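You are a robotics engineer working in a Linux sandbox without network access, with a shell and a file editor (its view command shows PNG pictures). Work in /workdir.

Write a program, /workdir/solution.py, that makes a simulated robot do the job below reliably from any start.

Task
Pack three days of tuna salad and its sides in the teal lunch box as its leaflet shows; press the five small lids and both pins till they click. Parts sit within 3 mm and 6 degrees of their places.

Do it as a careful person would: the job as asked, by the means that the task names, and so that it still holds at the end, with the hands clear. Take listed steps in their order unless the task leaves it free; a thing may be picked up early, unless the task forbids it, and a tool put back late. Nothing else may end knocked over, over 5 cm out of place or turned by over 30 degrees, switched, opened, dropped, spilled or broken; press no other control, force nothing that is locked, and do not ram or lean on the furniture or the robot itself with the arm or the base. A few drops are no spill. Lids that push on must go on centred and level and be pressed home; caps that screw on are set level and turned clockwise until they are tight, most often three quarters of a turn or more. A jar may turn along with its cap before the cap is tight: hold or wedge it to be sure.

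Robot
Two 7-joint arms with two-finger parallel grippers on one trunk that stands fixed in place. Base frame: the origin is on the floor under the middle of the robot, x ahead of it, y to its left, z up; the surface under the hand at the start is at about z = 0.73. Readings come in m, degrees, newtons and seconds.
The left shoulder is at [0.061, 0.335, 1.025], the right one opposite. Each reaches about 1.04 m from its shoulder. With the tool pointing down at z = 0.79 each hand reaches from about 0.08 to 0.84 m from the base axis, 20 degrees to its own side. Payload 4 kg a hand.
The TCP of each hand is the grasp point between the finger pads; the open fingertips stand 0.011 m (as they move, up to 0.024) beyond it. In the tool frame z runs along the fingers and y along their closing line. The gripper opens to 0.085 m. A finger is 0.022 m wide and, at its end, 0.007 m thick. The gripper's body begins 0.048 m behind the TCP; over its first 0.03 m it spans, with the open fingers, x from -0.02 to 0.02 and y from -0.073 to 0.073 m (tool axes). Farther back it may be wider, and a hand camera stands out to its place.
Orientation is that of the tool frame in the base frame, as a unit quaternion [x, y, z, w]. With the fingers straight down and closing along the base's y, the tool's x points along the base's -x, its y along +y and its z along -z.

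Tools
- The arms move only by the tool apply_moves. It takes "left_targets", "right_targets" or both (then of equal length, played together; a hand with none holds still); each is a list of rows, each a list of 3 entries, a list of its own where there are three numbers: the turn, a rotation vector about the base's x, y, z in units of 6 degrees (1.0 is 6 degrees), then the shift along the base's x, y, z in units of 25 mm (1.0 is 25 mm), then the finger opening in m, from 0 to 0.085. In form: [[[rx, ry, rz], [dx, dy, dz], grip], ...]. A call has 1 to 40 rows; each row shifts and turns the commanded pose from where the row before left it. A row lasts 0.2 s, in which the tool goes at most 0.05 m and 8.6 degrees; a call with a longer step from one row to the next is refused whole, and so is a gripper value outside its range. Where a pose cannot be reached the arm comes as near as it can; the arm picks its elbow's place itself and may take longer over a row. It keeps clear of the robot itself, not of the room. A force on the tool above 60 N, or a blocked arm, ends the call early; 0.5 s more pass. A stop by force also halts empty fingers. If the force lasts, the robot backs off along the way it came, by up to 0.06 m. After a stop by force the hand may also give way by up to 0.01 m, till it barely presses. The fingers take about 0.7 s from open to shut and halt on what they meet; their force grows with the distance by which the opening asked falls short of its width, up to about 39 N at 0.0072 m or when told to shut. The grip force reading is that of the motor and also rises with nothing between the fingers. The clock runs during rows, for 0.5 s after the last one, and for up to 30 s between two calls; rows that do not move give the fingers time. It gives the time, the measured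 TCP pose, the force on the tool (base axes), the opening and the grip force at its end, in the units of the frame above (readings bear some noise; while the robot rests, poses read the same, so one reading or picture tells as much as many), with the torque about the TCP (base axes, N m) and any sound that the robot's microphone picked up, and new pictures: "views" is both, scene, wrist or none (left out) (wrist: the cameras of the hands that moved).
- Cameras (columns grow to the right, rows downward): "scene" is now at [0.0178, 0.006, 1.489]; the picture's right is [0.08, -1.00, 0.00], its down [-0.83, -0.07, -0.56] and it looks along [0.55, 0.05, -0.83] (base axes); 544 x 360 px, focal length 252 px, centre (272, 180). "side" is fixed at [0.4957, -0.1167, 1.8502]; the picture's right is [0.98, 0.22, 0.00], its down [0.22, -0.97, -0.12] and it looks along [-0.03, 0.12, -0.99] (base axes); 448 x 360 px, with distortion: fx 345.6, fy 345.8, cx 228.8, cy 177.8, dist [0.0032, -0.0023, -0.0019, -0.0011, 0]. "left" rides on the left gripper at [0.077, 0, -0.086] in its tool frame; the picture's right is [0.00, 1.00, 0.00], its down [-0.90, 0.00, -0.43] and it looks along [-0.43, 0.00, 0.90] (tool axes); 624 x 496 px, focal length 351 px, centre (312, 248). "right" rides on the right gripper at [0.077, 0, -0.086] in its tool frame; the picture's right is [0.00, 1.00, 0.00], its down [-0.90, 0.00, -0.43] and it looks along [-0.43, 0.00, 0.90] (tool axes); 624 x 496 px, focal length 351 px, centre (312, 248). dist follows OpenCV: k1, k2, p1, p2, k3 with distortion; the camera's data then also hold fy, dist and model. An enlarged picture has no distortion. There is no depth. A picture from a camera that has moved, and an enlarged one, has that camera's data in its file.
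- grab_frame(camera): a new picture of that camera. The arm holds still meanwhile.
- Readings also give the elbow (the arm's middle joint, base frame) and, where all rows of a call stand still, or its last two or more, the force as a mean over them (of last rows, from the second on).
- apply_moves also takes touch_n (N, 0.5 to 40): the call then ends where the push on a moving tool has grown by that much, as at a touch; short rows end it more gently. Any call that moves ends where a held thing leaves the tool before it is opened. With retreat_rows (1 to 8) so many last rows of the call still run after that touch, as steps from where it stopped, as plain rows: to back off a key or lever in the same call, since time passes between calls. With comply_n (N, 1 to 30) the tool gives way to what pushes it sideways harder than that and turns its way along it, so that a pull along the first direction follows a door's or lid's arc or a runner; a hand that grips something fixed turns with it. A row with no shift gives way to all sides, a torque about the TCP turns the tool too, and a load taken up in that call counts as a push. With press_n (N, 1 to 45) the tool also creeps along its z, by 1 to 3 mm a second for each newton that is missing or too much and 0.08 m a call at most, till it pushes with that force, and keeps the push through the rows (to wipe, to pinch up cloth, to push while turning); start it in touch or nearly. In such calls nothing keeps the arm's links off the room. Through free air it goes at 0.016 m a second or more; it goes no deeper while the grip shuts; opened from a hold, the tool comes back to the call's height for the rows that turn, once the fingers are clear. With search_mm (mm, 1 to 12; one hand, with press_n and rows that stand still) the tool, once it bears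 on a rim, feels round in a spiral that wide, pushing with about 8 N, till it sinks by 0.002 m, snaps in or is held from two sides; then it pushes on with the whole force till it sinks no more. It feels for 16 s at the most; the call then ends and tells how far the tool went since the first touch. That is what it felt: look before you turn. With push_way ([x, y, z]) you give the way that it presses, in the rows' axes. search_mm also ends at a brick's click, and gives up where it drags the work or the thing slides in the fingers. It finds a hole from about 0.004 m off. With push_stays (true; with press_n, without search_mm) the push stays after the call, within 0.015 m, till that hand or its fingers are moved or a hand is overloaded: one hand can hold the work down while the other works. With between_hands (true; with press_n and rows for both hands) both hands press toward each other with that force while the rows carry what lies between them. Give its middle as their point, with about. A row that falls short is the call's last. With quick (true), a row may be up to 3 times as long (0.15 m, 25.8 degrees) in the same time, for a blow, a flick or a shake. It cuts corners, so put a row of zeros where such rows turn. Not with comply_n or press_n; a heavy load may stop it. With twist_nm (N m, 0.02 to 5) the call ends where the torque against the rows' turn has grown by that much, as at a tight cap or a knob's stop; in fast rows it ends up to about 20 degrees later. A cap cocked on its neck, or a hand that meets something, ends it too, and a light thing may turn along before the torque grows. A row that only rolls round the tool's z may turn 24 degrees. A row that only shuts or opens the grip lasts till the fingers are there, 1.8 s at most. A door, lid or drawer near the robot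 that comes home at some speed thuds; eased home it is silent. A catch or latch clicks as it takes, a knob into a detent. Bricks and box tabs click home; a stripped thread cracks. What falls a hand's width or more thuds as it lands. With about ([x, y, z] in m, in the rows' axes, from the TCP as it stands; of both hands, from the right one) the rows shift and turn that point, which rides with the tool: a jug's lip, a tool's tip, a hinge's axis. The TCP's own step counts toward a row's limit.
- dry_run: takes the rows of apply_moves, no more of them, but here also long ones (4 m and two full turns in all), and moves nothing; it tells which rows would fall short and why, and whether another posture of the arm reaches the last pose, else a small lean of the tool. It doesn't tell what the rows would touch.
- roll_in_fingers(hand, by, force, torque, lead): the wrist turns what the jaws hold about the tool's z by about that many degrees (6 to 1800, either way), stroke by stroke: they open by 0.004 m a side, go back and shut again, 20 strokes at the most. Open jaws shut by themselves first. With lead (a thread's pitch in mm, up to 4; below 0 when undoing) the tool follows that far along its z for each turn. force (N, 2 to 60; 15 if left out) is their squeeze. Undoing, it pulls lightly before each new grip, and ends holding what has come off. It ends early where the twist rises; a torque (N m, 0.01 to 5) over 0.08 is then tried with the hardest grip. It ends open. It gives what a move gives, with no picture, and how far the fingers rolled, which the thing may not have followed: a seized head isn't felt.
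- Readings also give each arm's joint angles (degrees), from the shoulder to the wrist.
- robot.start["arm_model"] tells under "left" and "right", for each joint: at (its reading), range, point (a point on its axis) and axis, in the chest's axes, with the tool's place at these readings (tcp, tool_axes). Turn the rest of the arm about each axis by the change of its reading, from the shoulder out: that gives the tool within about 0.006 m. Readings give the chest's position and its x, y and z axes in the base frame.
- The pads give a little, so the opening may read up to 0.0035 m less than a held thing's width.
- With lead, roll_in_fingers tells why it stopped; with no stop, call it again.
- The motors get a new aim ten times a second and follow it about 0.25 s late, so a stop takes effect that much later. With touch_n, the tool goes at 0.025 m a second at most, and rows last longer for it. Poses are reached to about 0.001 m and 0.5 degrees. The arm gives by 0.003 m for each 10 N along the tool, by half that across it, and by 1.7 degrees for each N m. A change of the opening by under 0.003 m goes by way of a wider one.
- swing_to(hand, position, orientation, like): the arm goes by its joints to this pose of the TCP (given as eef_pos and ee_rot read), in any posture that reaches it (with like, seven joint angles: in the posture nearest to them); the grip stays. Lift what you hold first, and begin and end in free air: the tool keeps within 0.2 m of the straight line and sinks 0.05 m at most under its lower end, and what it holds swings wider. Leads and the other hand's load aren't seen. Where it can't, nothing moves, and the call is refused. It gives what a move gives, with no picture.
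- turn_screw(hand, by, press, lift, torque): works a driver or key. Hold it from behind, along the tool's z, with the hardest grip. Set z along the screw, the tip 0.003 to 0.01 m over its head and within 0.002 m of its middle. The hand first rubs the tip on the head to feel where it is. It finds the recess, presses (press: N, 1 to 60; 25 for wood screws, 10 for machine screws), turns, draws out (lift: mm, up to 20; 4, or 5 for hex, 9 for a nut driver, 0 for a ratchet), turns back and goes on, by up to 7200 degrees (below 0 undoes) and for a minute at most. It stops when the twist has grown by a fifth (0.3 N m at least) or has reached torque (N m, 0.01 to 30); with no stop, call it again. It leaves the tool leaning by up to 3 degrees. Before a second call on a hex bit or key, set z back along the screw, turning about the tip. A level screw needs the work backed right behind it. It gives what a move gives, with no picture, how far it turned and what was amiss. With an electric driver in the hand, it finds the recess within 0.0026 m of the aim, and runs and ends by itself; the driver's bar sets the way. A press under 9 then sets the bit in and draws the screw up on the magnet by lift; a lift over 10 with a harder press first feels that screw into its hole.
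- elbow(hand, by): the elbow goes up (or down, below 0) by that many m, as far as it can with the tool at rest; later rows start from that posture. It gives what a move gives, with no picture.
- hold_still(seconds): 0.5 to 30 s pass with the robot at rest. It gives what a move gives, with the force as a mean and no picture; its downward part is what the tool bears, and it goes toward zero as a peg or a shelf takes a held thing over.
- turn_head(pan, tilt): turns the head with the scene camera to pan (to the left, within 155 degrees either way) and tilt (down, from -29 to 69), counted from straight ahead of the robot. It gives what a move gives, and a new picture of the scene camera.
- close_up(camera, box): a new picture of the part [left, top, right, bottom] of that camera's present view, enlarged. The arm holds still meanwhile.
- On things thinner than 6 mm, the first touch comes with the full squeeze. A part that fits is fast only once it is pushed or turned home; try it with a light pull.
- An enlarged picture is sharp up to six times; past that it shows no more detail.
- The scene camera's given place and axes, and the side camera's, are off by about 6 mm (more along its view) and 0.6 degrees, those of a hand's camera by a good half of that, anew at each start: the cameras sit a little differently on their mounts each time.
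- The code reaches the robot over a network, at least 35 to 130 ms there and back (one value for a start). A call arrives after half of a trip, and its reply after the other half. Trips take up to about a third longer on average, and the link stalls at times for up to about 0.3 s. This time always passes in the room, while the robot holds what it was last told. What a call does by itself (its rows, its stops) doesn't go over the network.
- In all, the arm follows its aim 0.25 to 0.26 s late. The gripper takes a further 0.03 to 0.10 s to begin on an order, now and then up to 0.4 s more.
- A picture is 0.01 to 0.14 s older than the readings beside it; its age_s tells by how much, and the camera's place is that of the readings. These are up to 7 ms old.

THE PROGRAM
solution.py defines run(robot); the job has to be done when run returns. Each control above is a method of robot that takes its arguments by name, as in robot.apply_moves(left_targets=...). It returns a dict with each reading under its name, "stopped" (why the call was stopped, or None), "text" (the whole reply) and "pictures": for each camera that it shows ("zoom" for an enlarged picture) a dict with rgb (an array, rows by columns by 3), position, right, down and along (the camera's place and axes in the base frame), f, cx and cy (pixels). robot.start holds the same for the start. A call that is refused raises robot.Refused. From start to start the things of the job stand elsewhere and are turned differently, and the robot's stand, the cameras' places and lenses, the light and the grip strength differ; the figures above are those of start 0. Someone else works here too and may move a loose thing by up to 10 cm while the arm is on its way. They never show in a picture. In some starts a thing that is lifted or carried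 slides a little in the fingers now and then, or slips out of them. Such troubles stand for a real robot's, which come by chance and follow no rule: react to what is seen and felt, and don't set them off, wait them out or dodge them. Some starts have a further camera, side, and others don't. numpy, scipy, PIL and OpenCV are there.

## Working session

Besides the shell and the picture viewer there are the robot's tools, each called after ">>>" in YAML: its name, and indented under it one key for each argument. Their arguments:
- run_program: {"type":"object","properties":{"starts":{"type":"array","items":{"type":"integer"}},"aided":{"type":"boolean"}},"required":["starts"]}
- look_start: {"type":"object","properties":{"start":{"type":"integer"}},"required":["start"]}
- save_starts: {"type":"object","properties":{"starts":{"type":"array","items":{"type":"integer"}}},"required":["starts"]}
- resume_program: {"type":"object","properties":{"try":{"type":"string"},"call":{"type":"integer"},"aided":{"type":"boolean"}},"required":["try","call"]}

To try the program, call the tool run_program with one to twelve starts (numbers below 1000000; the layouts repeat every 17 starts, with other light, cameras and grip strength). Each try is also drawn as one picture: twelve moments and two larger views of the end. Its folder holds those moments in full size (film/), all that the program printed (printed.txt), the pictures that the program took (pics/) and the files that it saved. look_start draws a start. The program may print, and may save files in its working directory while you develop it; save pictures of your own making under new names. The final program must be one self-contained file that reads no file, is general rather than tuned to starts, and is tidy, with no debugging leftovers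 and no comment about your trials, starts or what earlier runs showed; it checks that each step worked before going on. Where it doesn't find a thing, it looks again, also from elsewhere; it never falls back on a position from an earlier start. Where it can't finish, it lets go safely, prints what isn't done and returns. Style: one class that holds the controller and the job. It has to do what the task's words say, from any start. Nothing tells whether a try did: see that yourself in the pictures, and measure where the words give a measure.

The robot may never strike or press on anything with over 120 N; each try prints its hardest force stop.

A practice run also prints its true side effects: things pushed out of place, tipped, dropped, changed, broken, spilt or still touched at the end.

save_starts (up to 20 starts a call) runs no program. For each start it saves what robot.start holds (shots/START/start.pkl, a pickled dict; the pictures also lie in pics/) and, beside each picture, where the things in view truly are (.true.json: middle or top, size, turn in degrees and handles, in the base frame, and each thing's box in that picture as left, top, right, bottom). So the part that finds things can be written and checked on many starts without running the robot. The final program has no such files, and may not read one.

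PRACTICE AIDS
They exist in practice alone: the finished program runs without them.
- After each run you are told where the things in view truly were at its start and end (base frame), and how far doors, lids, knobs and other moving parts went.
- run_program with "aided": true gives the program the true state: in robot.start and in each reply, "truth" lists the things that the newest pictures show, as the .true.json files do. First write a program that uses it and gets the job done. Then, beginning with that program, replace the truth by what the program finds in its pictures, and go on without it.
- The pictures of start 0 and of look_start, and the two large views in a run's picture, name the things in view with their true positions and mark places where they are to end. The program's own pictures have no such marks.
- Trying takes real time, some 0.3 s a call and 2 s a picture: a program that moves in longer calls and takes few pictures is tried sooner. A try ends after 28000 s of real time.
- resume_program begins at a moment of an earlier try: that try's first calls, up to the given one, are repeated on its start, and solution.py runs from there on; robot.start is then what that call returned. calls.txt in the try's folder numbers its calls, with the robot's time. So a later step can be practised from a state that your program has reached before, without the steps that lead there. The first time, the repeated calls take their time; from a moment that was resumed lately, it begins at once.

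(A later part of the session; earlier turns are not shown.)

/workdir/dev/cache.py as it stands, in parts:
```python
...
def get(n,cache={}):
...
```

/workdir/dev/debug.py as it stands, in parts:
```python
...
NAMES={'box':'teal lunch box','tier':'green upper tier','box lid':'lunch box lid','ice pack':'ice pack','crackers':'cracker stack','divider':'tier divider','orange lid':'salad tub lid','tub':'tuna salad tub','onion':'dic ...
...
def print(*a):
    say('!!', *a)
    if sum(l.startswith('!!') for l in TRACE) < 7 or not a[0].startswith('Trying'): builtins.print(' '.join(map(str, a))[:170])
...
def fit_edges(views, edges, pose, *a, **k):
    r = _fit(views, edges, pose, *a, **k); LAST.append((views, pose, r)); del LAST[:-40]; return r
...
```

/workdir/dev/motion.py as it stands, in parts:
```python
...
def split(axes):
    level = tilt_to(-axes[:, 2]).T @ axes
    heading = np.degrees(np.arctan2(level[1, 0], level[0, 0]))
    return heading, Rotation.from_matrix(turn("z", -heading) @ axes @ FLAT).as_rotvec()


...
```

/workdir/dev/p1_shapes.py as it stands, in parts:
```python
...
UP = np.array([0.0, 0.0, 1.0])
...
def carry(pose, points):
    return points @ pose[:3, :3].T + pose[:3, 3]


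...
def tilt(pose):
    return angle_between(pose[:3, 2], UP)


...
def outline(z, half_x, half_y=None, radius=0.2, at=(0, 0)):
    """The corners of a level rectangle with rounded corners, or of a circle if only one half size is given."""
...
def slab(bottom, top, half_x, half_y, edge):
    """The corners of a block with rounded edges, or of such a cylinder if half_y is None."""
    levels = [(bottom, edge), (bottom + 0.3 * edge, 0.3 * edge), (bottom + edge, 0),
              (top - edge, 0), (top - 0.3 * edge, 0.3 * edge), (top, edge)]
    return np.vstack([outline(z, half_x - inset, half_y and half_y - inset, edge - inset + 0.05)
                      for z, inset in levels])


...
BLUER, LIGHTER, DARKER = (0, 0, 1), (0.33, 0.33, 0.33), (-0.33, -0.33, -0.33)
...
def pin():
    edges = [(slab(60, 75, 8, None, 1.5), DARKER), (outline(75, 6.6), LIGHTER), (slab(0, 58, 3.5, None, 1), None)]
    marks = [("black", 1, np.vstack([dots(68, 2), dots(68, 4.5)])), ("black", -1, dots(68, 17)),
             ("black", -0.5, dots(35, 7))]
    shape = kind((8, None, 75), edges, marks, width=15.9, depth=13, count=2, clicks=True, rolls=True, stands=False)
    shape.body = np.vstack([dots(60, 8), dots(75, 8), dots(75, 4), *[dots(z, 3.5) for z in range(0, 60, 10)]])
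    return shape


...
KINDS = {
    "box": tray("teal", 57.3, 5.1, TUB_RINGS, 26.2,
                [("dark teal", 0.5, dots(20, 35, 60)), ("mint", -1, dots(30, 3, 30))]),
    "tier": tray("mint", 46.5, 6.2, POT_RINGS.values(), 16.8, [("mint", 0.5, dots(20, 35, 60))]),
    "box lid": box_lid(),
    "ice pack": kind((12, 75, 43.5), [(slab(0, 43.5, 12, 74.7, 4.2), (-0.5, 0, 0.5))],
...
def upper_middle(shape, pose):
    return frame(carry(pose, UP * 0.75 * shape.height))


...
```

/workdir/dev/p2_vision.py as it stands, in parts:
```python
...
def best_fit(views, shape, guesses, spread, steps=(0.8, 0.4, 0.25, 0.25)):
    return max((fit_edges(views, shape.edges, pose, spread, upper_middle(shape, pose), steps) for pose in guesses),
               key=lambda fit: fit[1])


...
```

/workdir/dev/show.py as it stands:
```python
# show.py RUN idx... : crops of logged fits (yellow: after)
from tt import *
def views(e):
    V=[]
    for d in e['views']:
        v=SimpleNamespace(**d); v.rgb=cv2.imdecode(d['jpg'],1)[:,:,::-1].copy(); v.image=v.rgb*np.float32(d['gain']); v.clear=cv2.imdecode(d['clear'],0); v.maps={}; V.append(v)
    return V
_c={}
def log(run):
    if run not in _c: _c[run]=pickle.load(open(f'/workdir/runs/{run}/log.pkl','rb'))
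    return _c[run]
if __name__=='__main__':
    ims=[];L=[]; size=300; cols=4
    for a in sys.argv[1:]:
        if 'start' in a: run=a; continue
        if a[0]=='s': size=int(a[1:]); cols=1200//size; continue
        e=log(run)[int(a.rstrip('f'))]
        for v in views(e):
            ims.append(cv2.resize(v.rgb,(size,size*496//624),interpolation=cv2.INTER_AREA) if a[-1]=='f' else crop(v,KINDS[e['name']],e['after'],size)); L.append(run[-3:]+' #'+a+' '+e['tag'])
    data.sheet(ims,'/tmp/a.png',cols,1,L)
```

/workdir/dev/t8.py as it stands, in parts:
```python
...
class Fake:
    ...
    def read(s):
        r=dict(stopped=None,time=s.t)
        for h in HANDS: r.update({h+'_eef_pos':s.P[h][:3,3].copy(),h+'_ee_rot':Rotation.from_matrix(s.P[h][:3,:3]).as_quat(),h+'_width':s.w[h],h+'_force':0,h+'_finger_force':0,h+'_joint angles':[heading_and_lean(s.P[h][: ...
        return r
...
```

View /tmp/a.png

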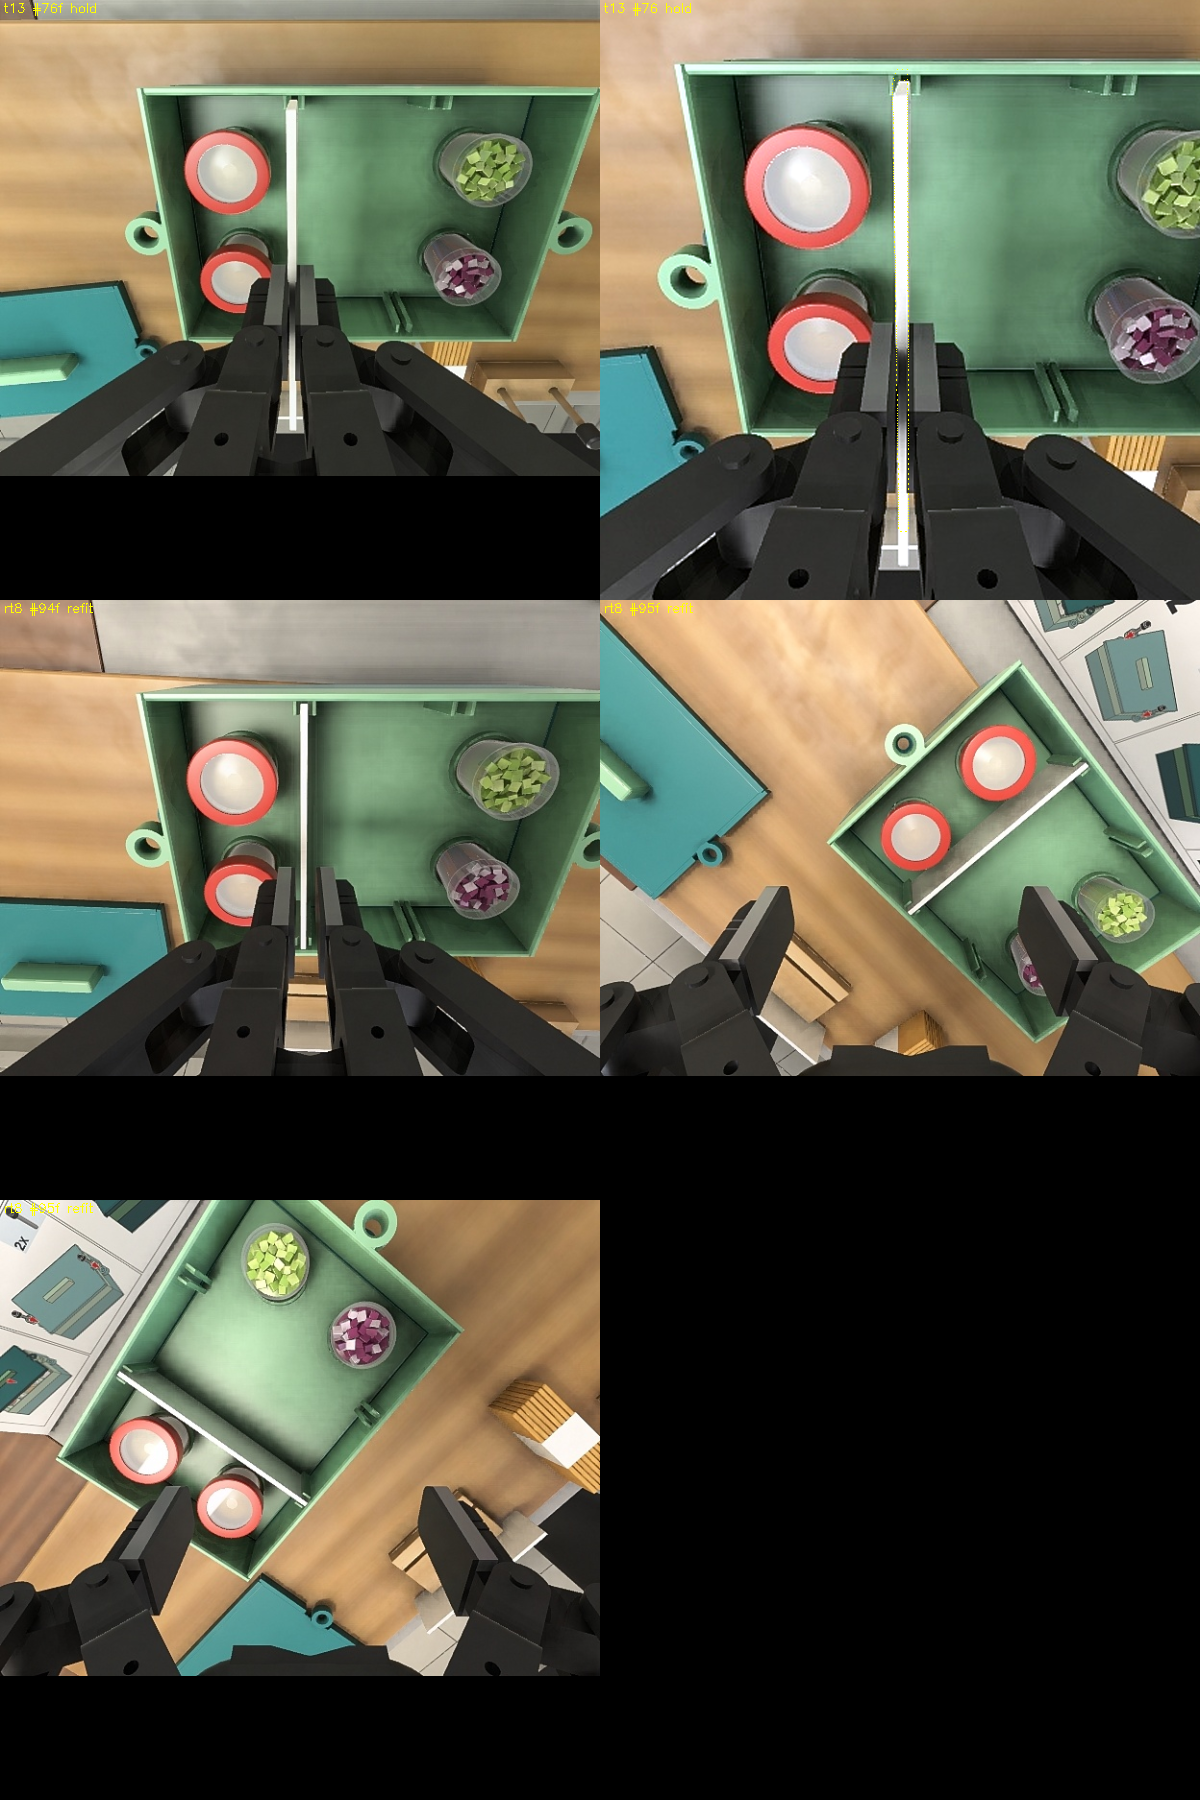

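```bash
cd /workdir; cat > dev/an <<'EOF'
#!/bin/bash
# an RUN... : only the unusual lines of traces
for r in "$@"; do echo "== $r"; W=${W:-175} /workdir/dev/lg $r | awk '
/^STEP/ {step=$0; shown=0; next}
{odd=0}
/!!|SHORT|lower False|identify|WIDE|Traceback|Error|left the tool|thud/ {odd=1}
/ sure 0\.[0-5]/ {odd=1}
/ hold / { if (match($0,/d \[[^]]*\] rot \[[^]]*\]/)) { s=substr($0,RSTART,RLENGTH); gsub(/[^-0-9. ]/," ",s); n=split(s,a," "); for(i=1;i<=n;i++) if (a[i]>4.5||a[i]<-4.5) odd=1 } }
/ err / { if (match($0,/err \[[^]]*\]/)) { s=substr($0,RSTART,RLENGTH); gsub(/[^-0-9. ]/," ",s); n=split(s,a," "); for(i=1;i<=n;i++) if (a[i]>2||a[i]<-2) odd=1 } }
odd { if(!shown && step) {print step; shown=1}; print }'; done
EOF
chmod +x dev/an; dev/an runs/018_start{2,4,9}; dev/an runs/018_start8 | awk '/STEP divider/{exit} 1';  dev/an runs/018_start13 | awk '/STEP divider/{exit} 1'
```

```text
== runs/018_start2
   SHORT travel 7.4mm 0.2deg left [0.35, 0.55, 1.0] h30 l0 at [0.345, 0.548, 1.005] h30 l0 strain 0.00 [-16.9, 9.7, 24.2, 104.5, -4.1, 66.7, 12.5] w 0.0849
#0 identify 134s orange lid [0.731, -0.241, 0.736] t14; red lid [0.367, -0.206, 0.74] t31; box [0.602, 0.095, 0.742] t0; tier [0.633, 0.434, 0.742] t0; box lid [0.454, 0.428, 
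STEP ice pack t=54 call 33
    lower False [-0.4, -1.3, 6.2] F [-0.9, 0.5, -1.2] clicked False
STEP tub t=124 call 52
   SHORT travel 8.0mm 0.2deg left [0.35, 0.55, 1.0] h30 l0 at [0.344, 0.546, 1.004] h30 l0 strain 0.00 [-18.0, 9.6, 23.0, 104.8, -4.3, 66.6, 12.5] w 0.0296
STEP tub t=188 call 79
    lower False [1.2, -0.0, 2.6] F [-0.8, 0.3, 0.9] clicked False
    lower False [1.0, 0.6, 2.7] F [-0.7, -0.4, -0.1] clicked False
STEP orange lid t=270 call 115
   #35 refit tub sure 0.00 like 0.00 d [0.0, 0.0, 0.0] tilt 0.0 err [0.2, 0.0, 0.9]
STEP mustard t=361 call 161
    lower False [0.3, -0.7, 3.2] F [-0.3, 0.1, 0.9] clicked False
STEP mayonnaise t=398 call 179
   #51 refit mayonnaise sure 0.02 like 0.00 d [-0.3, -1.5, -0.0] tilt 0.0 
!! Trying again: the mayonnaise isn't where it was.
#52 identify 1s mayonnaise [0.549, -0.428, 0.73] t0
STEP red lid t=482 call 224
   #65 refit mayonnaise sure 0.00 like -0.06 d [0.0, 0.0, 0.0] tilt 0.0 err [-0.3, -0.4, 1.1]
STEP divider t=562 call 263
   #77 hold divider sure 0.99 d [0.0, 0.0, 5.4] rot [0.0, 0.3, -0.1] err [0.9, 0.2, -5.6]
   #80 refit divider sure 0.96 like 0.99 d [-0.2, -0.3, 0.0] tilt 0.6 err [-0.1, 0.2, -4.8]
   #81 refit divider sure 0.63 like 0.46 d [3.7, -1.3, 1.1] tilt 1.1 err [3.1, -1.3, -3.7]
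   #82 refit divider sure 0.92 like 0.88 d [0.3, 3.0, 0.0] tilt 0.6 err [3.6, 2.0, -3.7]
   #83 refit divider sure 0.93 like 0.82 d [-3.3, -0.1, -0.2] tilt 1.1 err [0.7, 2.0, -4.0]
!! Trying again: the divider isn't where it was.
   SHORT travel 7.2mm 0.2deg left [0.65, 0.45, 1.02] h0 l15 at [0.649, 0.446, 1.014] h0 l15 strain 0.00 [-15.5, 31.3, -4.3, 72.0, -0.9, 62.3, 12.3] w 0.0852
#84 identify 9s divider [0.596, 0.128, 0.8] t0
   #85 refit divider sure 0.89 like 0.96 d [2.6, -0.0, 0.8] tilt 0.1 err [-2.1, 0.1, 0.9]
   #86 refit divider sure 0.91 like 0.92 d [-0.2, -0.0, 0.0] tilt 0.1 err [-2.2, 0.2, 0.9]
STEP pin t=734 call 364
   #107 refit pin sure 0.58 like 0.80 d [0.9, 0.1, -0.1] tilt 0.5 
    lower False [0.3, -2.2, 35.6] F [-0.6, -0.1, -0.4] clicked False
STEP pin t=773 call 383
!! The lunch box is packed and pinned shut.
== runs/018_start4
   SHORT travel 7.1mm 0.2deg left [0.65, 0.2, 1.02] h0 l15 at [0.647, 0.196, 1.015] h0 l15 strain 0.00 [26.9, 31.9, 21.7, 72.2, -10.0, 63.2, -6.3] w 0.0853
#0 identify 141s red lid [0.419, -0.196, 0.74] t34; mustard [0.746, -0.342, 0.744] t82; box [0.652, 0.095, 0.742] t0; tier [0.669, 0.459, 0.742] t0; box lid [0.48, 0.415, 0.74
STEP tub t=112 call 47
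   #7 refit tub sure 0.10 like -0.10 d [-0.3, -2.8, -0.0] tilt 0.5 
!! Trying again: the tub isn't where it was.
#8 identify 1s tub [0.705, -0.202, 0.742] t0
STEP orange lid t=227 call 105
   SHORT travel 8.0mm 0.3deg right [0.35, -0.55, 1.0] h-30 l0 at [0.344, -0.546, 0.997] h-30 l0 strain 0.00 [-13.4, 10.1, 28.4, 106.0, -5.1, 65.2, 13.4] w 0.0579
STEP tier t=309 call 143
    lower False [-0.0, 0.7, 2.9] F [0.2, 0.8, -0.8] clicked False
STEP mayonnaise t=429 call 197
   #51 refit tier sure 0.73 like 0.89 d [-0.3, 2.0, 0.0] tilt 0.1 err [-0.0, 2.3, 0.3]
    lower False [2.2, 0.3, 5.1] F [-0.3, 1.1, 0.1] clicked False
STEP celery t=551 call 255
   #72 refit tier sure 0.71 like 0.88 d [-5.2, 1.7, -0.2] tilt 0.2 err [-5.4, 2.4, 0.2]
   #73 refit tier sure 0.77 like 0.93 d [5.2, -0.1, -0.1] tilt 0.0 err [-0.2, 2.4, 0.1]
STEP divider t=583 call 271
    lower False [1.2, 0.3, 12.8] F [-3.9, -2.5, 1.2] clicked False
STEP pin t=716 call 338
   #98 refit pin sure 0.57 like 0.78 d [-0.5, 0.0, -0.1] tilt 0.6 
STEP pin t=746 call 351
   #101 refit pin sure 0.51 like 0.87 d [-0.7, 0.5, -0.1] tilt 0.6 
!! The lunch box is packed and pinned shut.
== runs/018_start9
#0 identify 138s red lid [0.37, -0.191, 0.741] t35; celery [0.409, -0.239, 0.743] t82; box [0.602, 0.195, 0.742] t0; tier [0.624, 0.47, 0.742] t0; box lid [0.452, 0.47, 0.742]
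STEP orange lid t=282 call 126
   #33 refit orange lid sure 0.04 like 0.29 d [3.0, -3.4, -0.0] tilt 0.1 
!! Trying again: the orange lid isn't where it was.
#34 identify 1s orange lid [0.43, -0.32, 0.73] t0
STEP red lid t=464 call 220
   SHORT travel 106.4mm 0.4deg left [0.337, -0.191, 0.788] h153 l35 at [0.337, -0.191, 0.895] h152 l35 strain 0.51 [106.2, 101.4, 135.4, 87.0, -91.2, 102.1, -175.4] w 0.0496
!! Trying again: the left arm falls short.
   #61 refit mayonnaise sure 0.00 like 0.00 d [0.0, 0.0, 0.0] tilt 0.0 err [-0.1, 0.4, 0.3]
STEP celery t=534 call 248
!! Trying again: the fingers didn't get hold of the celery.
!! Trying again: the fingers didn't get hold of the celery.
STEP divider t=641 call 283
      call 289 row 7 (left hand): the held thing left the tool; the commanded pose is now the measured one | F [-1.3, 0.0, -1.1]
   SHORT travel 161.0mm 84.0deg left [0.602, 0.228, 0.91] h0 l0 at [0.441, 0.226, 0.904] h84 l0 strain 0.00 [66.4, 51.7, 91.4, 110.5, -53.3, 78.4, -43.4] w 0.0002
!! Trying again: the divider slipped out of the fingers.
#78 identify 7s divider [0.43, 0.225, 0.746] t0
STEP divider t=704 call 318
   #85 hold divider sure 0.98 d [-0.1, -0.1, 5.0] rot [0.0, 0.6, -0.0] err [-0.8, -0.0, -5.6]
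   #88 refit divider sure 0.93 like 0.98 d [-0.1, 0.6, 0.1] tilt 0.7 err [-0.9, 0.5, -3.5]
   #89 refit divider sure 0.67 like 0.77 d [-3.4, 1.1, 0.5] tilt 0.5 err [-4.4, 1.9, -3.0]
   #90 refit divider sure 0.92 like 0.67 d [0.0, -0.3, -0.0] tilt 0.7 err [-4.2, 1.9, -3.1]
   #92 refit divider sure 0.95 like 0.96 d [1.8, -1.5, 0.2] tilt 0.9 err [-2.0, 0.5, -2.9]
   #93 hold divider sure 0.98 d [1.0, -0.1, 0.4] rot [-0.2, 0.4, -0.0] err [-0.5, 0.2, -4.1]
   #96 refit divider sure 0.94 like 0.99 d [-1.4, 0.5, 0.1] tilt 1.6 err [-1.1, 0.7, -2.7]
   #97 refit divider sure 0.70 like 0.41 d [-3.8, -0.9, 1.6] tilt 2.2 err [-3.8, -0.3, -1.1]
   #98 refit divider sure 0.91 like 0.65 d [-1.1, 1.3, -0.1] tilt 0.6 err [-5.2, 1.1, -1.2]
   #100 refit divider sure 0.97 like 0.98 d [3.0, -1.0, 0.0] tilt 1.2 err [-2.8, 0.3, -1.1]
   #102 hold divider sure 0.98 d [0.4, -0.1, 0.9] rot [-0.2, 1.5, -0.0] err [-0.1, 0.0, -2.3]
STEP pin t=841 call 401
   #116 hold pin sure 0.72 d [-1.5, -0.0, 4.6] rot [0.9, -0.8, 0.1] 
STEP pin t=872 call 414
!! The lunch box is packed and pinned shut.
== runs/018_start8
#0 identify 140s tub [0.769, -0.181, 0.737] t17; celery [0.707, -0.333, 0.743] t80; box [0.679, 0.128, 0.742] t0; tier [0.661, 0.383, 0.742] t0; box lid [0.489, 0.382, 0.742] 
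== runs/018_start13
#0 identify 135s orange lid [0.318, -0.087, 0.74] t21; box [0.551, 0.294, 0.742] t0; tier [0.572, 0.569, 0.742] t0; box lid [0.377, 0.574, 0.742] t0; ice pack [0.437, 0.318, 0
STEP tub t=110 call 47
      call 53 row 8 (left hand): the held thing left the tool; the commanded pose is now the measured one | F [2.4, 3.2, -0.6]
   SHORT travel 203.6mm 28.8deg left [0.527, 0.356, 0.864] h-54 l0 at [0.552, 0.154, 0.861] h-82 l0 strain 0.00 [15.5, 39.4, -7.2, 85.9, 6.1, 54.9, 57.9] w 0.0003
!! Trying again: the tub slipped out of the fingers.
   SHORT travel 8.6mm 0.8deg left [0.55, 0.6, 1.02] h90 l0 at [0.548, 0.592, 1.02] h89 l1 strain 0.00 [-9.5, 37.3, 37.8, 63.9, -21.7, 84.8, -46.3] w 0.0848
#8 identify 1s tub [0.564, 0.04, 0.742] t0
STEP tier t=313 call 146
!! Trying again: the fingers didn't get hold of the tier.
   #39 refit tier sure 0.42 like 0.65 d [10.1, 0.8, 0.2] tilt 0.2 
!! Trying again: the tier isn't where it was.
#40 identify 6s tier [0.585, 0.597, 0.742] t0
```

```bash
cd /workdir; W=175 dev/lg runs/018_start9 | awk '/STEP red lid/{n++} n>=2' | awk '/STEP divider/{exit} 1' | grep -v "refit tier\|carry at"; for s in 4 8; do W=175 dev/lg runs/018_start$s | grep -A12 "plan \(mustard\|celery\).* l[2-9][0-9] ->" | grep -v "refit tier\|carry at" | head -24; done; cd dev; python3 show.py 018_start1 s400 91 92 94 95 018_start4 98 51
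```

```text
STEP red lid t=464 call 220
  plan red lid left [0.356, -0.191, 0.761] h153 l35 -> [0.634, 0.261, 0.853] h54 l0 FINAL (0.7s) t=464
      call 221 [('left OOR', "row 14 (row 14: the arm would meet the robot's body; short by 0.006 m and 1.0 degrees)")]
      call 222 [('left OOR', "row 4 (row 4: the arm would meet the robot's body; short by 0.018 m and 0.0 degrees)")]
   SHORT travel 106.4mm 0.4deg left [0.337, -0.191, 0.788] h153 l35 at [0.337, -0.191, 0.895] h152 l35 strain 0.51 [106.2, 101.4, 135.4, 87.0, -91.2, 102.1, -175.4] w 0.0496
!! Trying again: the left arm falls short.
  plan red lid left [0.365, -0.186, 0.767] h-158 l15 -> [0.626, 0.252, 0.853] h45 l33 FINAL (3.3s) t=473
   #58 refit red lid sure 0.95 like 0.97 d [0.6, 0.4, -0.0] tilt 34.7 
    width 0.0408 38.2
   #59 hold red lid sure 0.99 d [0.6, -0.0, -0.3] rot [-0.0, 0.1, -0.0] 
   #61 refit mayonnaise sure 0.00 like 0.00 d [0.0, 0.0, 0.0] tilt 0.0 err [-0.1, 0.4, 0.3]
      call 233 heard snap | row 8 (left hand): TOUCH F [-0.4, 0.5, 0.7]
    lower True [-0.8, 0.0, -0.8] F [-0.4, 0.5, 0.7] clicked True
  done red lid in box frame [31.8, 65.8, 86.3]
STEP onion t=508 call 235
  plan onion left [0.588, -0.07, 0.786] h-99 l0 -> [0.572, 0.128, 0.844] h-54 l0 FINAL (1.0s) t=508
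   #62 refit onion sure 0.82 like 0.77 d [-0.1, 0.3, 0.1] tilt 0.5 err [-0.0, -0.2, 0.2]
    width 0.0356 37.8
   #63 hold onion sure 0.82 d [0.4, -0.1, 0.8] rot [0.1, -1.2, 0.0] err [-0.7, -0.1, -0.2]
      call 245 row 6 (left hand): TOUCH F [0.1, 0.2, 0.1]
    lower True [0.3, 0.1, -0.3] F [0.1, 0.2, 0.1] clicked False
   #66 refit onion sure 0.74 like 0.72 d [-0.1, -0.1, -0.1] tilt 1.1 err [-0.7, 0.8, -0.3]
  done onion in box frame [-30.7, -66.1, 57.6]
STEP celery t=534 call 248
  plan celery right [0.399, -0.28, 0.755] h-103 l62 -> [0.631, 0.124, 0.843] h63 l20 FINAL (4.7s) t=534
   #67 refit celery sure 0.87 like 0.20 d [-0.3, -0.5, 0.6] tilt 82.0 err [-0.2, -1.3, -0.6]
      call 252 row 6 (right hand): TOUCH F [0.7, -0.5, 0.1]
!! Trying again: the fingers didn't get hold of the celery.
  plan celery right [0.399, -0.28, 0.756] h-103 l62 -> [0.631, 0.124, 0.843] h63 l20 FINAL (10.9s) t=550
   #68 refit celery sure 0.86 like 0.12 d [0.0, 0.1, 0.1] tilt 82.3 err [-0.2, -1.2, -0.5]
      call 256 row 5 (right hand): TOUCH F [-0.3, 0.7, -0.1]
!! Trying again: the fingers didn't get hold of the celery.
  plan celery right [0.405, -0.266, 0.764] h75 l9 -> [0.41, -0.094, 0.776] h45 l0 rest (11.8s) t=567
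   #69 refit celery sure 0.72 like 0.69 d [0.5, 0.2, -0.7] tilt 81.2 err [0.2, -0.9, -0.9]
    width 0.0355 37.2
   #70 hold celery sure 0.70 d [0.1, -0.1, 0.4] rot [0.4, 0.6, -0.2] err [-1.0, 0.0, -1.2]
      call 266 row 8 (right hand): TOUCH F [0.2, -0.3, 0.2]
   #71 refit celery sure 0.74 like 0.75 d [1.0, 0.3, -1.3] tilt 81.5 err [0.1, -0.5, -0.5]
  plan celery left [0.401, -0.103, 0.767] h-135 l62 -> [0.63, 0.133, 0.843] h-54 l20 FINAL (7.2s) t=602
   #72 refit celery sure 0.87 like 0.27 d [-0.5, -0.5, 0.6] tilt 81.6 err [-0.5, -1.0, 0.1]
    width 0.0351 37.4
   #73 hold celery sure 0.79 d [0.0, -0.0, 1.1] rot [-0.0, -1.9, -0.0] err [-0.0, 0.2, -0.1]
      call 280 row 6 (left hand): TOUCH F [0.3, -0.5, 1.4]
    lower True [0.5, -0.1, 0.5] F [0.3, -0.5, 1.4] clicked False
   #76 refit celery sure 0.91 like 0.89 d [-0.5, 0.3, 0.1] tilt 0.1 err [0.4, -0.3, 0.4]
  done celery in box frame [31.3, -66.0, 58.3]
  plan mustard right [0.537, -0.145, 0.77] h-45 l50 -> [0.625, 0.152, 0.841] h108 l33 FINAL (4.6s) t=397
   #44 refit mustard sure 0.92 like 0.00 d [0.4, -0.6, 0.5] tilt 82.5 err [0.4, 0.2, 0.3]
    width 0.0357 22.7
   #45 hold mustard sure 0.96 d [-0.1, 0.0, 0.3] rot [0.1, 0.3, 0.0] err [0.8, 0.7, 1.4]
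      call 194 row 6 (right hand): TOUCH F [-0.3, 2.0, 1.1]
    lower True [0.3, 0.1, 0.8] F [-0.3, 2.0, 1.1] clicked False
   #48 refit mustard sure 0.97 like 0.91 d [0.2, -0.8, 0.0] tilt 0.4 err [0.5, -0.3, 1.1]
  done mustard in box frame [-30.3, 64.5, 58.9]
STEP mayonnaise t=429 call 197
  plan mayonnaise left [0.674, -0.074, 0.786] h-63 l10 -> [0.682, 0.158, 0.844] h54 l10 FINAL (0.8s) t=429
--
  plan celery left [0.464, -0.329, 0.773] h-54 l20 -> [0.681, 0.033, 0.843] h-54 l20 FINAL (1.3s) t=551
   #70 refit celery sure 0.89 like 0.91 d [-0.6, 0.3, 0.4] tilt 0.9 err [-0.0, 0.1, 0.2]
    width 0.0355 23.2
   #71 hold celery sure 0.81 d [0.9, 0.0, 0.5] rot [0.3, -1.1, 0.1] err [-0.6, -0.3, 0.4]
      call 268 row 6 (left hand): TOUCH F [0.0, 0.2, 0.1]
    lower True [-0.1, -0.9, -0.2] F [0.0, 0.2, 0.1] clicked False
   #76 refit celery sure 0.85 like 0.88 d [-0.3, 0.5, 0.2] tilt 0.5 err [-0.3, 0.0, 0.3]
  done celery in box frame [31.3, -67.5, 58.1]
  plan celery right [0.707, -0.37, 0.761] h-83 l36 -> [0.704, 0.07, 0.839] h-33 l45 FINAL (9.3s) t=720
   #85 refit celery sure 0.78 like 0.22 d [-0.2, 0.6, -0.4] tilt 79.7 err [-0.0, -0.3, -0.3]
    width 0.0359 20.7
   #86 hold celery sure 0.92 d [0.6, 0.0, -0.0] rot [0.0, -2.0, 0.0] err [0.4, 0.2, 1.1]
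      call 328 row 7 (right hand): TOUCH F [-0.2, 0.2, 1.0]
    lower True [0.3, -0.2, 1.3] F [-0.2, 0.2, 1.0] clicked False
   #89 refit celery sure 0.87 like 0.94 d [-1.0, 0.3, 0.0] tilt 0.7 err [-0.2, 0.3, 1.0]
  done celery in box frame [29.8, -66.5, 58.8]
STEP divider t=758 call 331
  plan divider left [0.469, 0.137, 0.795] h90 l0 -> [0.678, 0.161, 0.849] h3 l0 FINAL (0.1s) t=758
```

View /tmp/a.png

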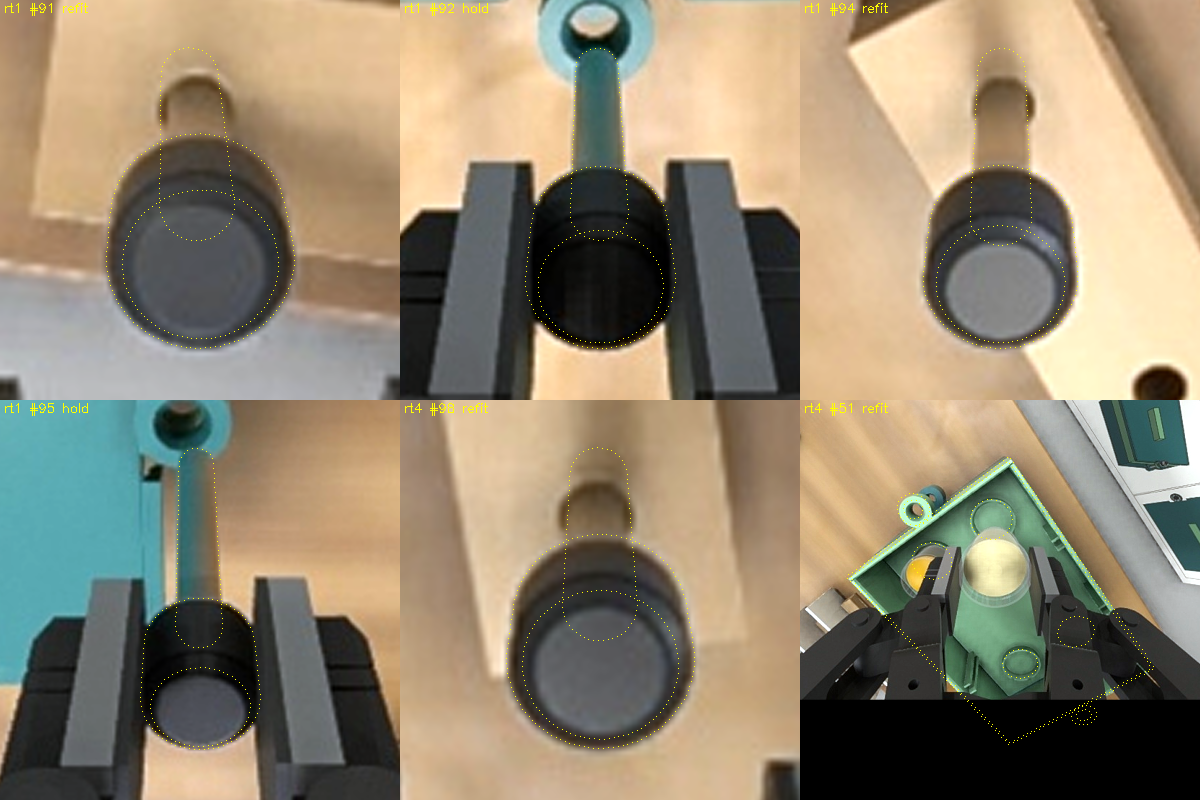

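```bash
cd /workdir/dev; cat tt.py; cat > t16.py <<'EOF'
# pin model fit
from show import *
import glob
E=[]
for r in ('018_start1','018_start2','018_start4','018_start9'):
    seen=0
    L=log(r)
    for i,e in enumerate(L):
        if e.get('name')=='pin' and e['tag']=='refit': E.append((e,views(e)))
        if e.get('name')=='pin' and e['tag']=='hold' and L[i-1].get('name')=='pin': E.append((e,views(e)))
print(len(E))
def model(p):
    R,z0,z1,rt,rs,zb,rb=p
    return [(np.vstack([outline(z0,R),outline(z1,R),outline(75,rt)]),DARKER),(outline(75,rt),LIGHTER),(np.vstack([outline(0,rb),outline(zb,rs),outline(58,rs)]),None)]
def score(p,verbose=False):
    ed=model(p); S=[]
    for e,V in E:
        if e['tag']=='refit': pose,s=fit_edges(V,ed,e['after'],(3,3,0.4,1.5,1.5,2),upper_middle(KINDS['pin'],e['after']))
        else: pose,s=fit_edges(V,ed,e['before'],(2,0.3,2 if verbose else .5,1,3,.5),V[0].tool)
        S.append(s)
        if verbose: print(e['tag'],'%.2f'%s,np.round((inv(V[0].tool)@pose-inv(V[0].tool)@e['before'])[:3,3]*1000,1),np.round((inv(V[0].tool)@pose-inv(V[0].tool)@e['before'])[:3]@[0,0,.068,1]*1000,1),round(tilt(pose),1))
    return np.mean(S)
p=np.array([8,60.5,72.5,5.5,3.5,1,2.5]); best=score(p); print(best)
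for it in range(3):
    for k,st in enumerate([.15,.6,.6,.2,.15,1,.5]):
        for sg in (1,-1):
            while True:
                q=p.copy(); q[k]+=sg*st/(1+it); s=score(q)
                if s>best+1e-3: p,best=q,s
                else: break
    print(p,best)
score(p,True)
EOF
export OMP_NUM_THREADS=1; time python3 t16.py
```

```text
import sys,time,pickle; sys.path.insert(0,'/workdir/dev')
import cache, data
exec(open('/workdir/dev/p1_shapes.py').read()+open('/workdir/dev/p2_vision.py').read())
np.set_printoptions(suppress=True,linewidth=170)
NAMES={'box':'teal lunch box','tier':'green upper tier','box lid':'lunch box lid','ice pack':'ice pack','crackers':'cracker stack','divider':'tier divider','orange lid':'salad tub lid','tub':'tuna salad tub','onion':'diced onion pot','celery':'diced celery pot','mustard':'mustard pot','mayonnaise':'mayonnaise pot'}
def crop(v,shape,pose,size=320,draw=True):
    P=project(v,carry(pose,shape.body)); c=(P.max(0)+P.min(0))/2; r=(P.max(0)-P.min(0)).max()*0.65; sc=size/2/r
    M=np.array([[sc,0,size/2-sc*c[0]],[0,sc,size/2-sc*c[1]]])
    im=cv2.warpAffine(np.clip(v.image,0,255).astype(np.uint8),M,(size,size),flags=cv2.INTER_CUBIC)
    for pts,_ in shape.edges if draw else []:
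        q=cv2.convexHull((project(v,carry(pose,pts))*sc+M[:,2]).astype(np.float32))[:,0]
        for x,y in evenly(q,lambda l:int(l/5)+3)[0].round().astype(int):
            if 0<=x<size and 0<=y<size: im[y,x]=(255,255,0)
    return im
def visible(v,shape,pose):
    P=project(v,carry(pose,shape.body)).round().astype(int)
    ok=(P>=0).all(1)&(P<[624,496]).all(1)
    return v.clear[P[ok,1],P[ok,0]].sum()/len(P)
16
0.7268850742576349
[ 7.85 60.5  73.1   5.5   3.5   1.    2.5 ] 0.7378784468222183
[ 7.85 60.8  73.1   5.5   3.5   1.    2.5 ] 0.7419714240471165
[ 7.85 60.8  73.1   5.5   3.5   1.    2.5 ] 0.7419714240471165
refit 0.70 [-1.6 -0.2 -0.3] [-0.4  0.6 -0.1] 1.2
hold 0.76 [-0.1  0.   0.6] [-0.2  0.   0.6] 0.1
refit 0.81 [-1.7 -0.8  0. ] [ 0.3 -0.6  0. ] 1.7
hold 0.78 [-0.6 -0.1 -0.1] [-0.4 -0.  -0.1] 0.5
refit 0.73 [0.1 0.3 0.1] [-0.5 -0.3 -0. ] 0.7
hold 0.77 [-0.3  1.5  0.4] [-0.3  0.2  0.5] 1.1
refit 0.71 [ 0.6 -0.9  0.1] [ 0.1 -0.1  0. ] 0.8
hold 0.71 [ 0.1  0.8 -0. ] [0.5 0.  0. ] 0.7
refit 0.75 [0.3 0.5 0.1] [-0.4 -0.1 -0. ] 0.8
hold 0.74 [-0.4 -1.1  0.7] [-0.1 -0.   0.7] 1.0
refit 0.62 [ 0.7 -0.7  0.1] [-0.2 -0.1  0.1] 0.9
hold 0.73 [-0.3  0.9 -0.3] [-0.5  0.1 -0.3] 1.1
refit 0.71 [ 0.5 -0.   0.1] [-0.3 -0.2 -0.1] 0.6
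hold 0.77 [-0.9 -1.4  1. ] [ 0.2 -0.2  1.2] 1.4
refit 0.80 [ 0.   0.8 -0. ] [-1.3  0.1 -0. ] 1.3
hold 0.79 [-0.5 -0.3 -0.3] [-0.  -0.1 -0.3] 0.4
real	0m22.579s
user	0m21.691s
sys	0m0.251s
```

```bash
cd /workdir/dev; python3 - <<'EOF'
import re
s=open('p1_shapes.py').read()
s=s.replace('''    edges = [(slab(60, 75, 8, None, 1.5), DARKER), (outline(75, 6.6), LIGHTER), (slab(0, 58, 3.5, None, 1), None)]
''','''    head = np.vstack([outline(60.8, 7.85), outline(73.1, 7.85), outline(75, 5.5)])
    edges = [(head, DARKER), (outline(75, 5.5), LIGHTER), (slab(0, 58, 3.5, None, 1), None)]
''')
open('p1_shapes.py','w').write(s)
EOF
cat > t17.py <<'EOF'
# tray refit benchmark
from show import *
import glob,os
E=[]
for r in sorted(glob.glob('/workdir/runs/018_start*')):
    r=os.path.basename(r)
    for i,e in enumerate(log(r)):
        if e['tag']=='refit' and e['name'] in ('box','tier') and e['sure']>0.45 and len(e['views'])==1:
            T=[q for q in e['truth'] if q['name']==NAMES[e['name']]]
            if T and not (r[-2:] in ('13','t8') and i>92): E.append((r,i,e,np.array(T[0]['centre'])))
print(len(E))
def err(e,pose,T): return (carry(pose,UP*KINDS[e['name']].height/2)-T)[:2]*1000
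R=[]
rng=np.random.default_rng(1)
for r,i,e,T in E:
    V=views(e); sh=KINDS[e['name']]
    true=e['after'].copy(); true[:2,3]=T[:2]
    p1,s1=best_fit(V,sh,[true],(1,1,.4,.3,.3,.5),(0.31,0.25))
    p2,s2=best_fit(V,sh,[e['before']],(1,1,.4,.3,.3,.5),(0.31,0.25))
    p3,s3=best_fit(V,sh,[e['after']],(2,2,.4,.3,.3,1),(0.4,0.31,0.25))
    R.append([norm(err(e,p,T)) for p in (e['after'],p1,p2,p3,[e['after'],p2][int(s2>e['sure']-0.02)])])
    if max(R[-1])>1.4: print(r,i,e['name'],'before',err(e,e['before'],T).round(1),'logged %.2f'%e['sure'],err(e,e['after'],T).round(1),'| from truth %.2f'%s1,err(e,p1,T).round(1),'| narrow %.2f'%s2,err(e,p2,T).round(1),'| again %.2f'%s3,err(e,p3,T).round(1))
R=np.array(R); print(np.sqrt((R**2).mean(0)).round(2),(R>1.4).sum(0))
EOF
export OMP_NUM_THREADS=1; time python3 t17.py
```

```text
184
018_start1 26 box before [ 0.6 -0.1] logged 0.93 [ 0.2 -1.7] | from truth 0.91 [0.2 0.2] | narrow 0.91 [0.2 0.1] | again 0.91 [ 0.2 -1.7]
018_start1 30 box before [ 0.2 -1.7] logged 0.88 [ 0.1 -0.1] | from truth 0.88 [ 0.1 -0.1] | narrow 0.76 [ 0.1 -2. ] | again 0.87 [ 0.1 -0.1]
018_start13 42 tier before [-0.4  0.6] logged 0.82 [ 1.8 -1. ] | from truth 0.82 [ 1.8 -1. ] | narrow 0.90 [-0.3  0.1] | again 0.82 [ 1.7 -1. ]
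018_start13 43 tier before [ 1.8 -1. ] logged 0.81 [ 1.8 -0. ] | from truth 0.90 [-0.3  0.1] | narrow 0.81 [ 1.8 -0.3] | again 0.81 [1.8 0. ]
018_start2 91 tier before [-0.5  0.8] logged 0.87 [ 1.3 -0.3] | from truth 0.89 [ 1.3 -0.5] | narrow 0.86 [-0.5  0.4] | again 0.89 [ 1.3 -0.5]
018_start4 34 box before [0.5 0.4] logged 0.93 [ 1.4 -0.7] | from truth 0.94 [ 1.3 -0.8] | narrow 0.92 [0.6 0.2] | again 0.94 [ 1.3 -1. ]
018_start4 51 tier before [0.3 0.3] logged 0.73 [-0.1  2.3] | from truth 0.75 [0.  0.2] | narrow 0.75 [0.  0.2] | again 0.73 [-0.1  2.3]
018_start4 53 tier before [-0.   2.3] logged 0.74 [-0.  -0.4] | from truth 0.74 [-0.  -0.4] | narrow 0.62 [0.  1.7] | again 0.74 [-0.  -0.4]
018_start4 72 tier before [-0.2  0.8] logged 0.71 [-5.4  2.5] | from truth 0.88 [-0.2  0.6] | narrow 0.88 [-0.2  0.6] | again 0.72 [-5.4  2.5]
018_start4 73 tier before [-5.4  2.4] logged 0.77 [-0.2  2.4] | from truth 0.87 [-0.2  0.5] | narrow 0.70 [-5.4  2.4] | again 0.87 [-0.2  0.5]
018_start8 33 box before [-0.7  0.5] logged 0.95 [-0.6 -1.4] | from truth 0.95 [-0.6 -1.2] | narrow 0.94 [-0.7  0.5] | again 0.95 [-0.6 -1.4]
018_start8 47 box before [-0.6 -0.7] logged 0.95 [-0.9  1.6] | from truth 0.96 [-0.8 -0.2] | narrow 0.96 [-0.8 -0.2] | again 0.95 [-0.9  1.6]
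[0.81 0.58 0.73 0.79 0.6 ] [9 3 4 9 3]
real	0m35.406s
user	0m34.447s
sys	0m0.322s
```

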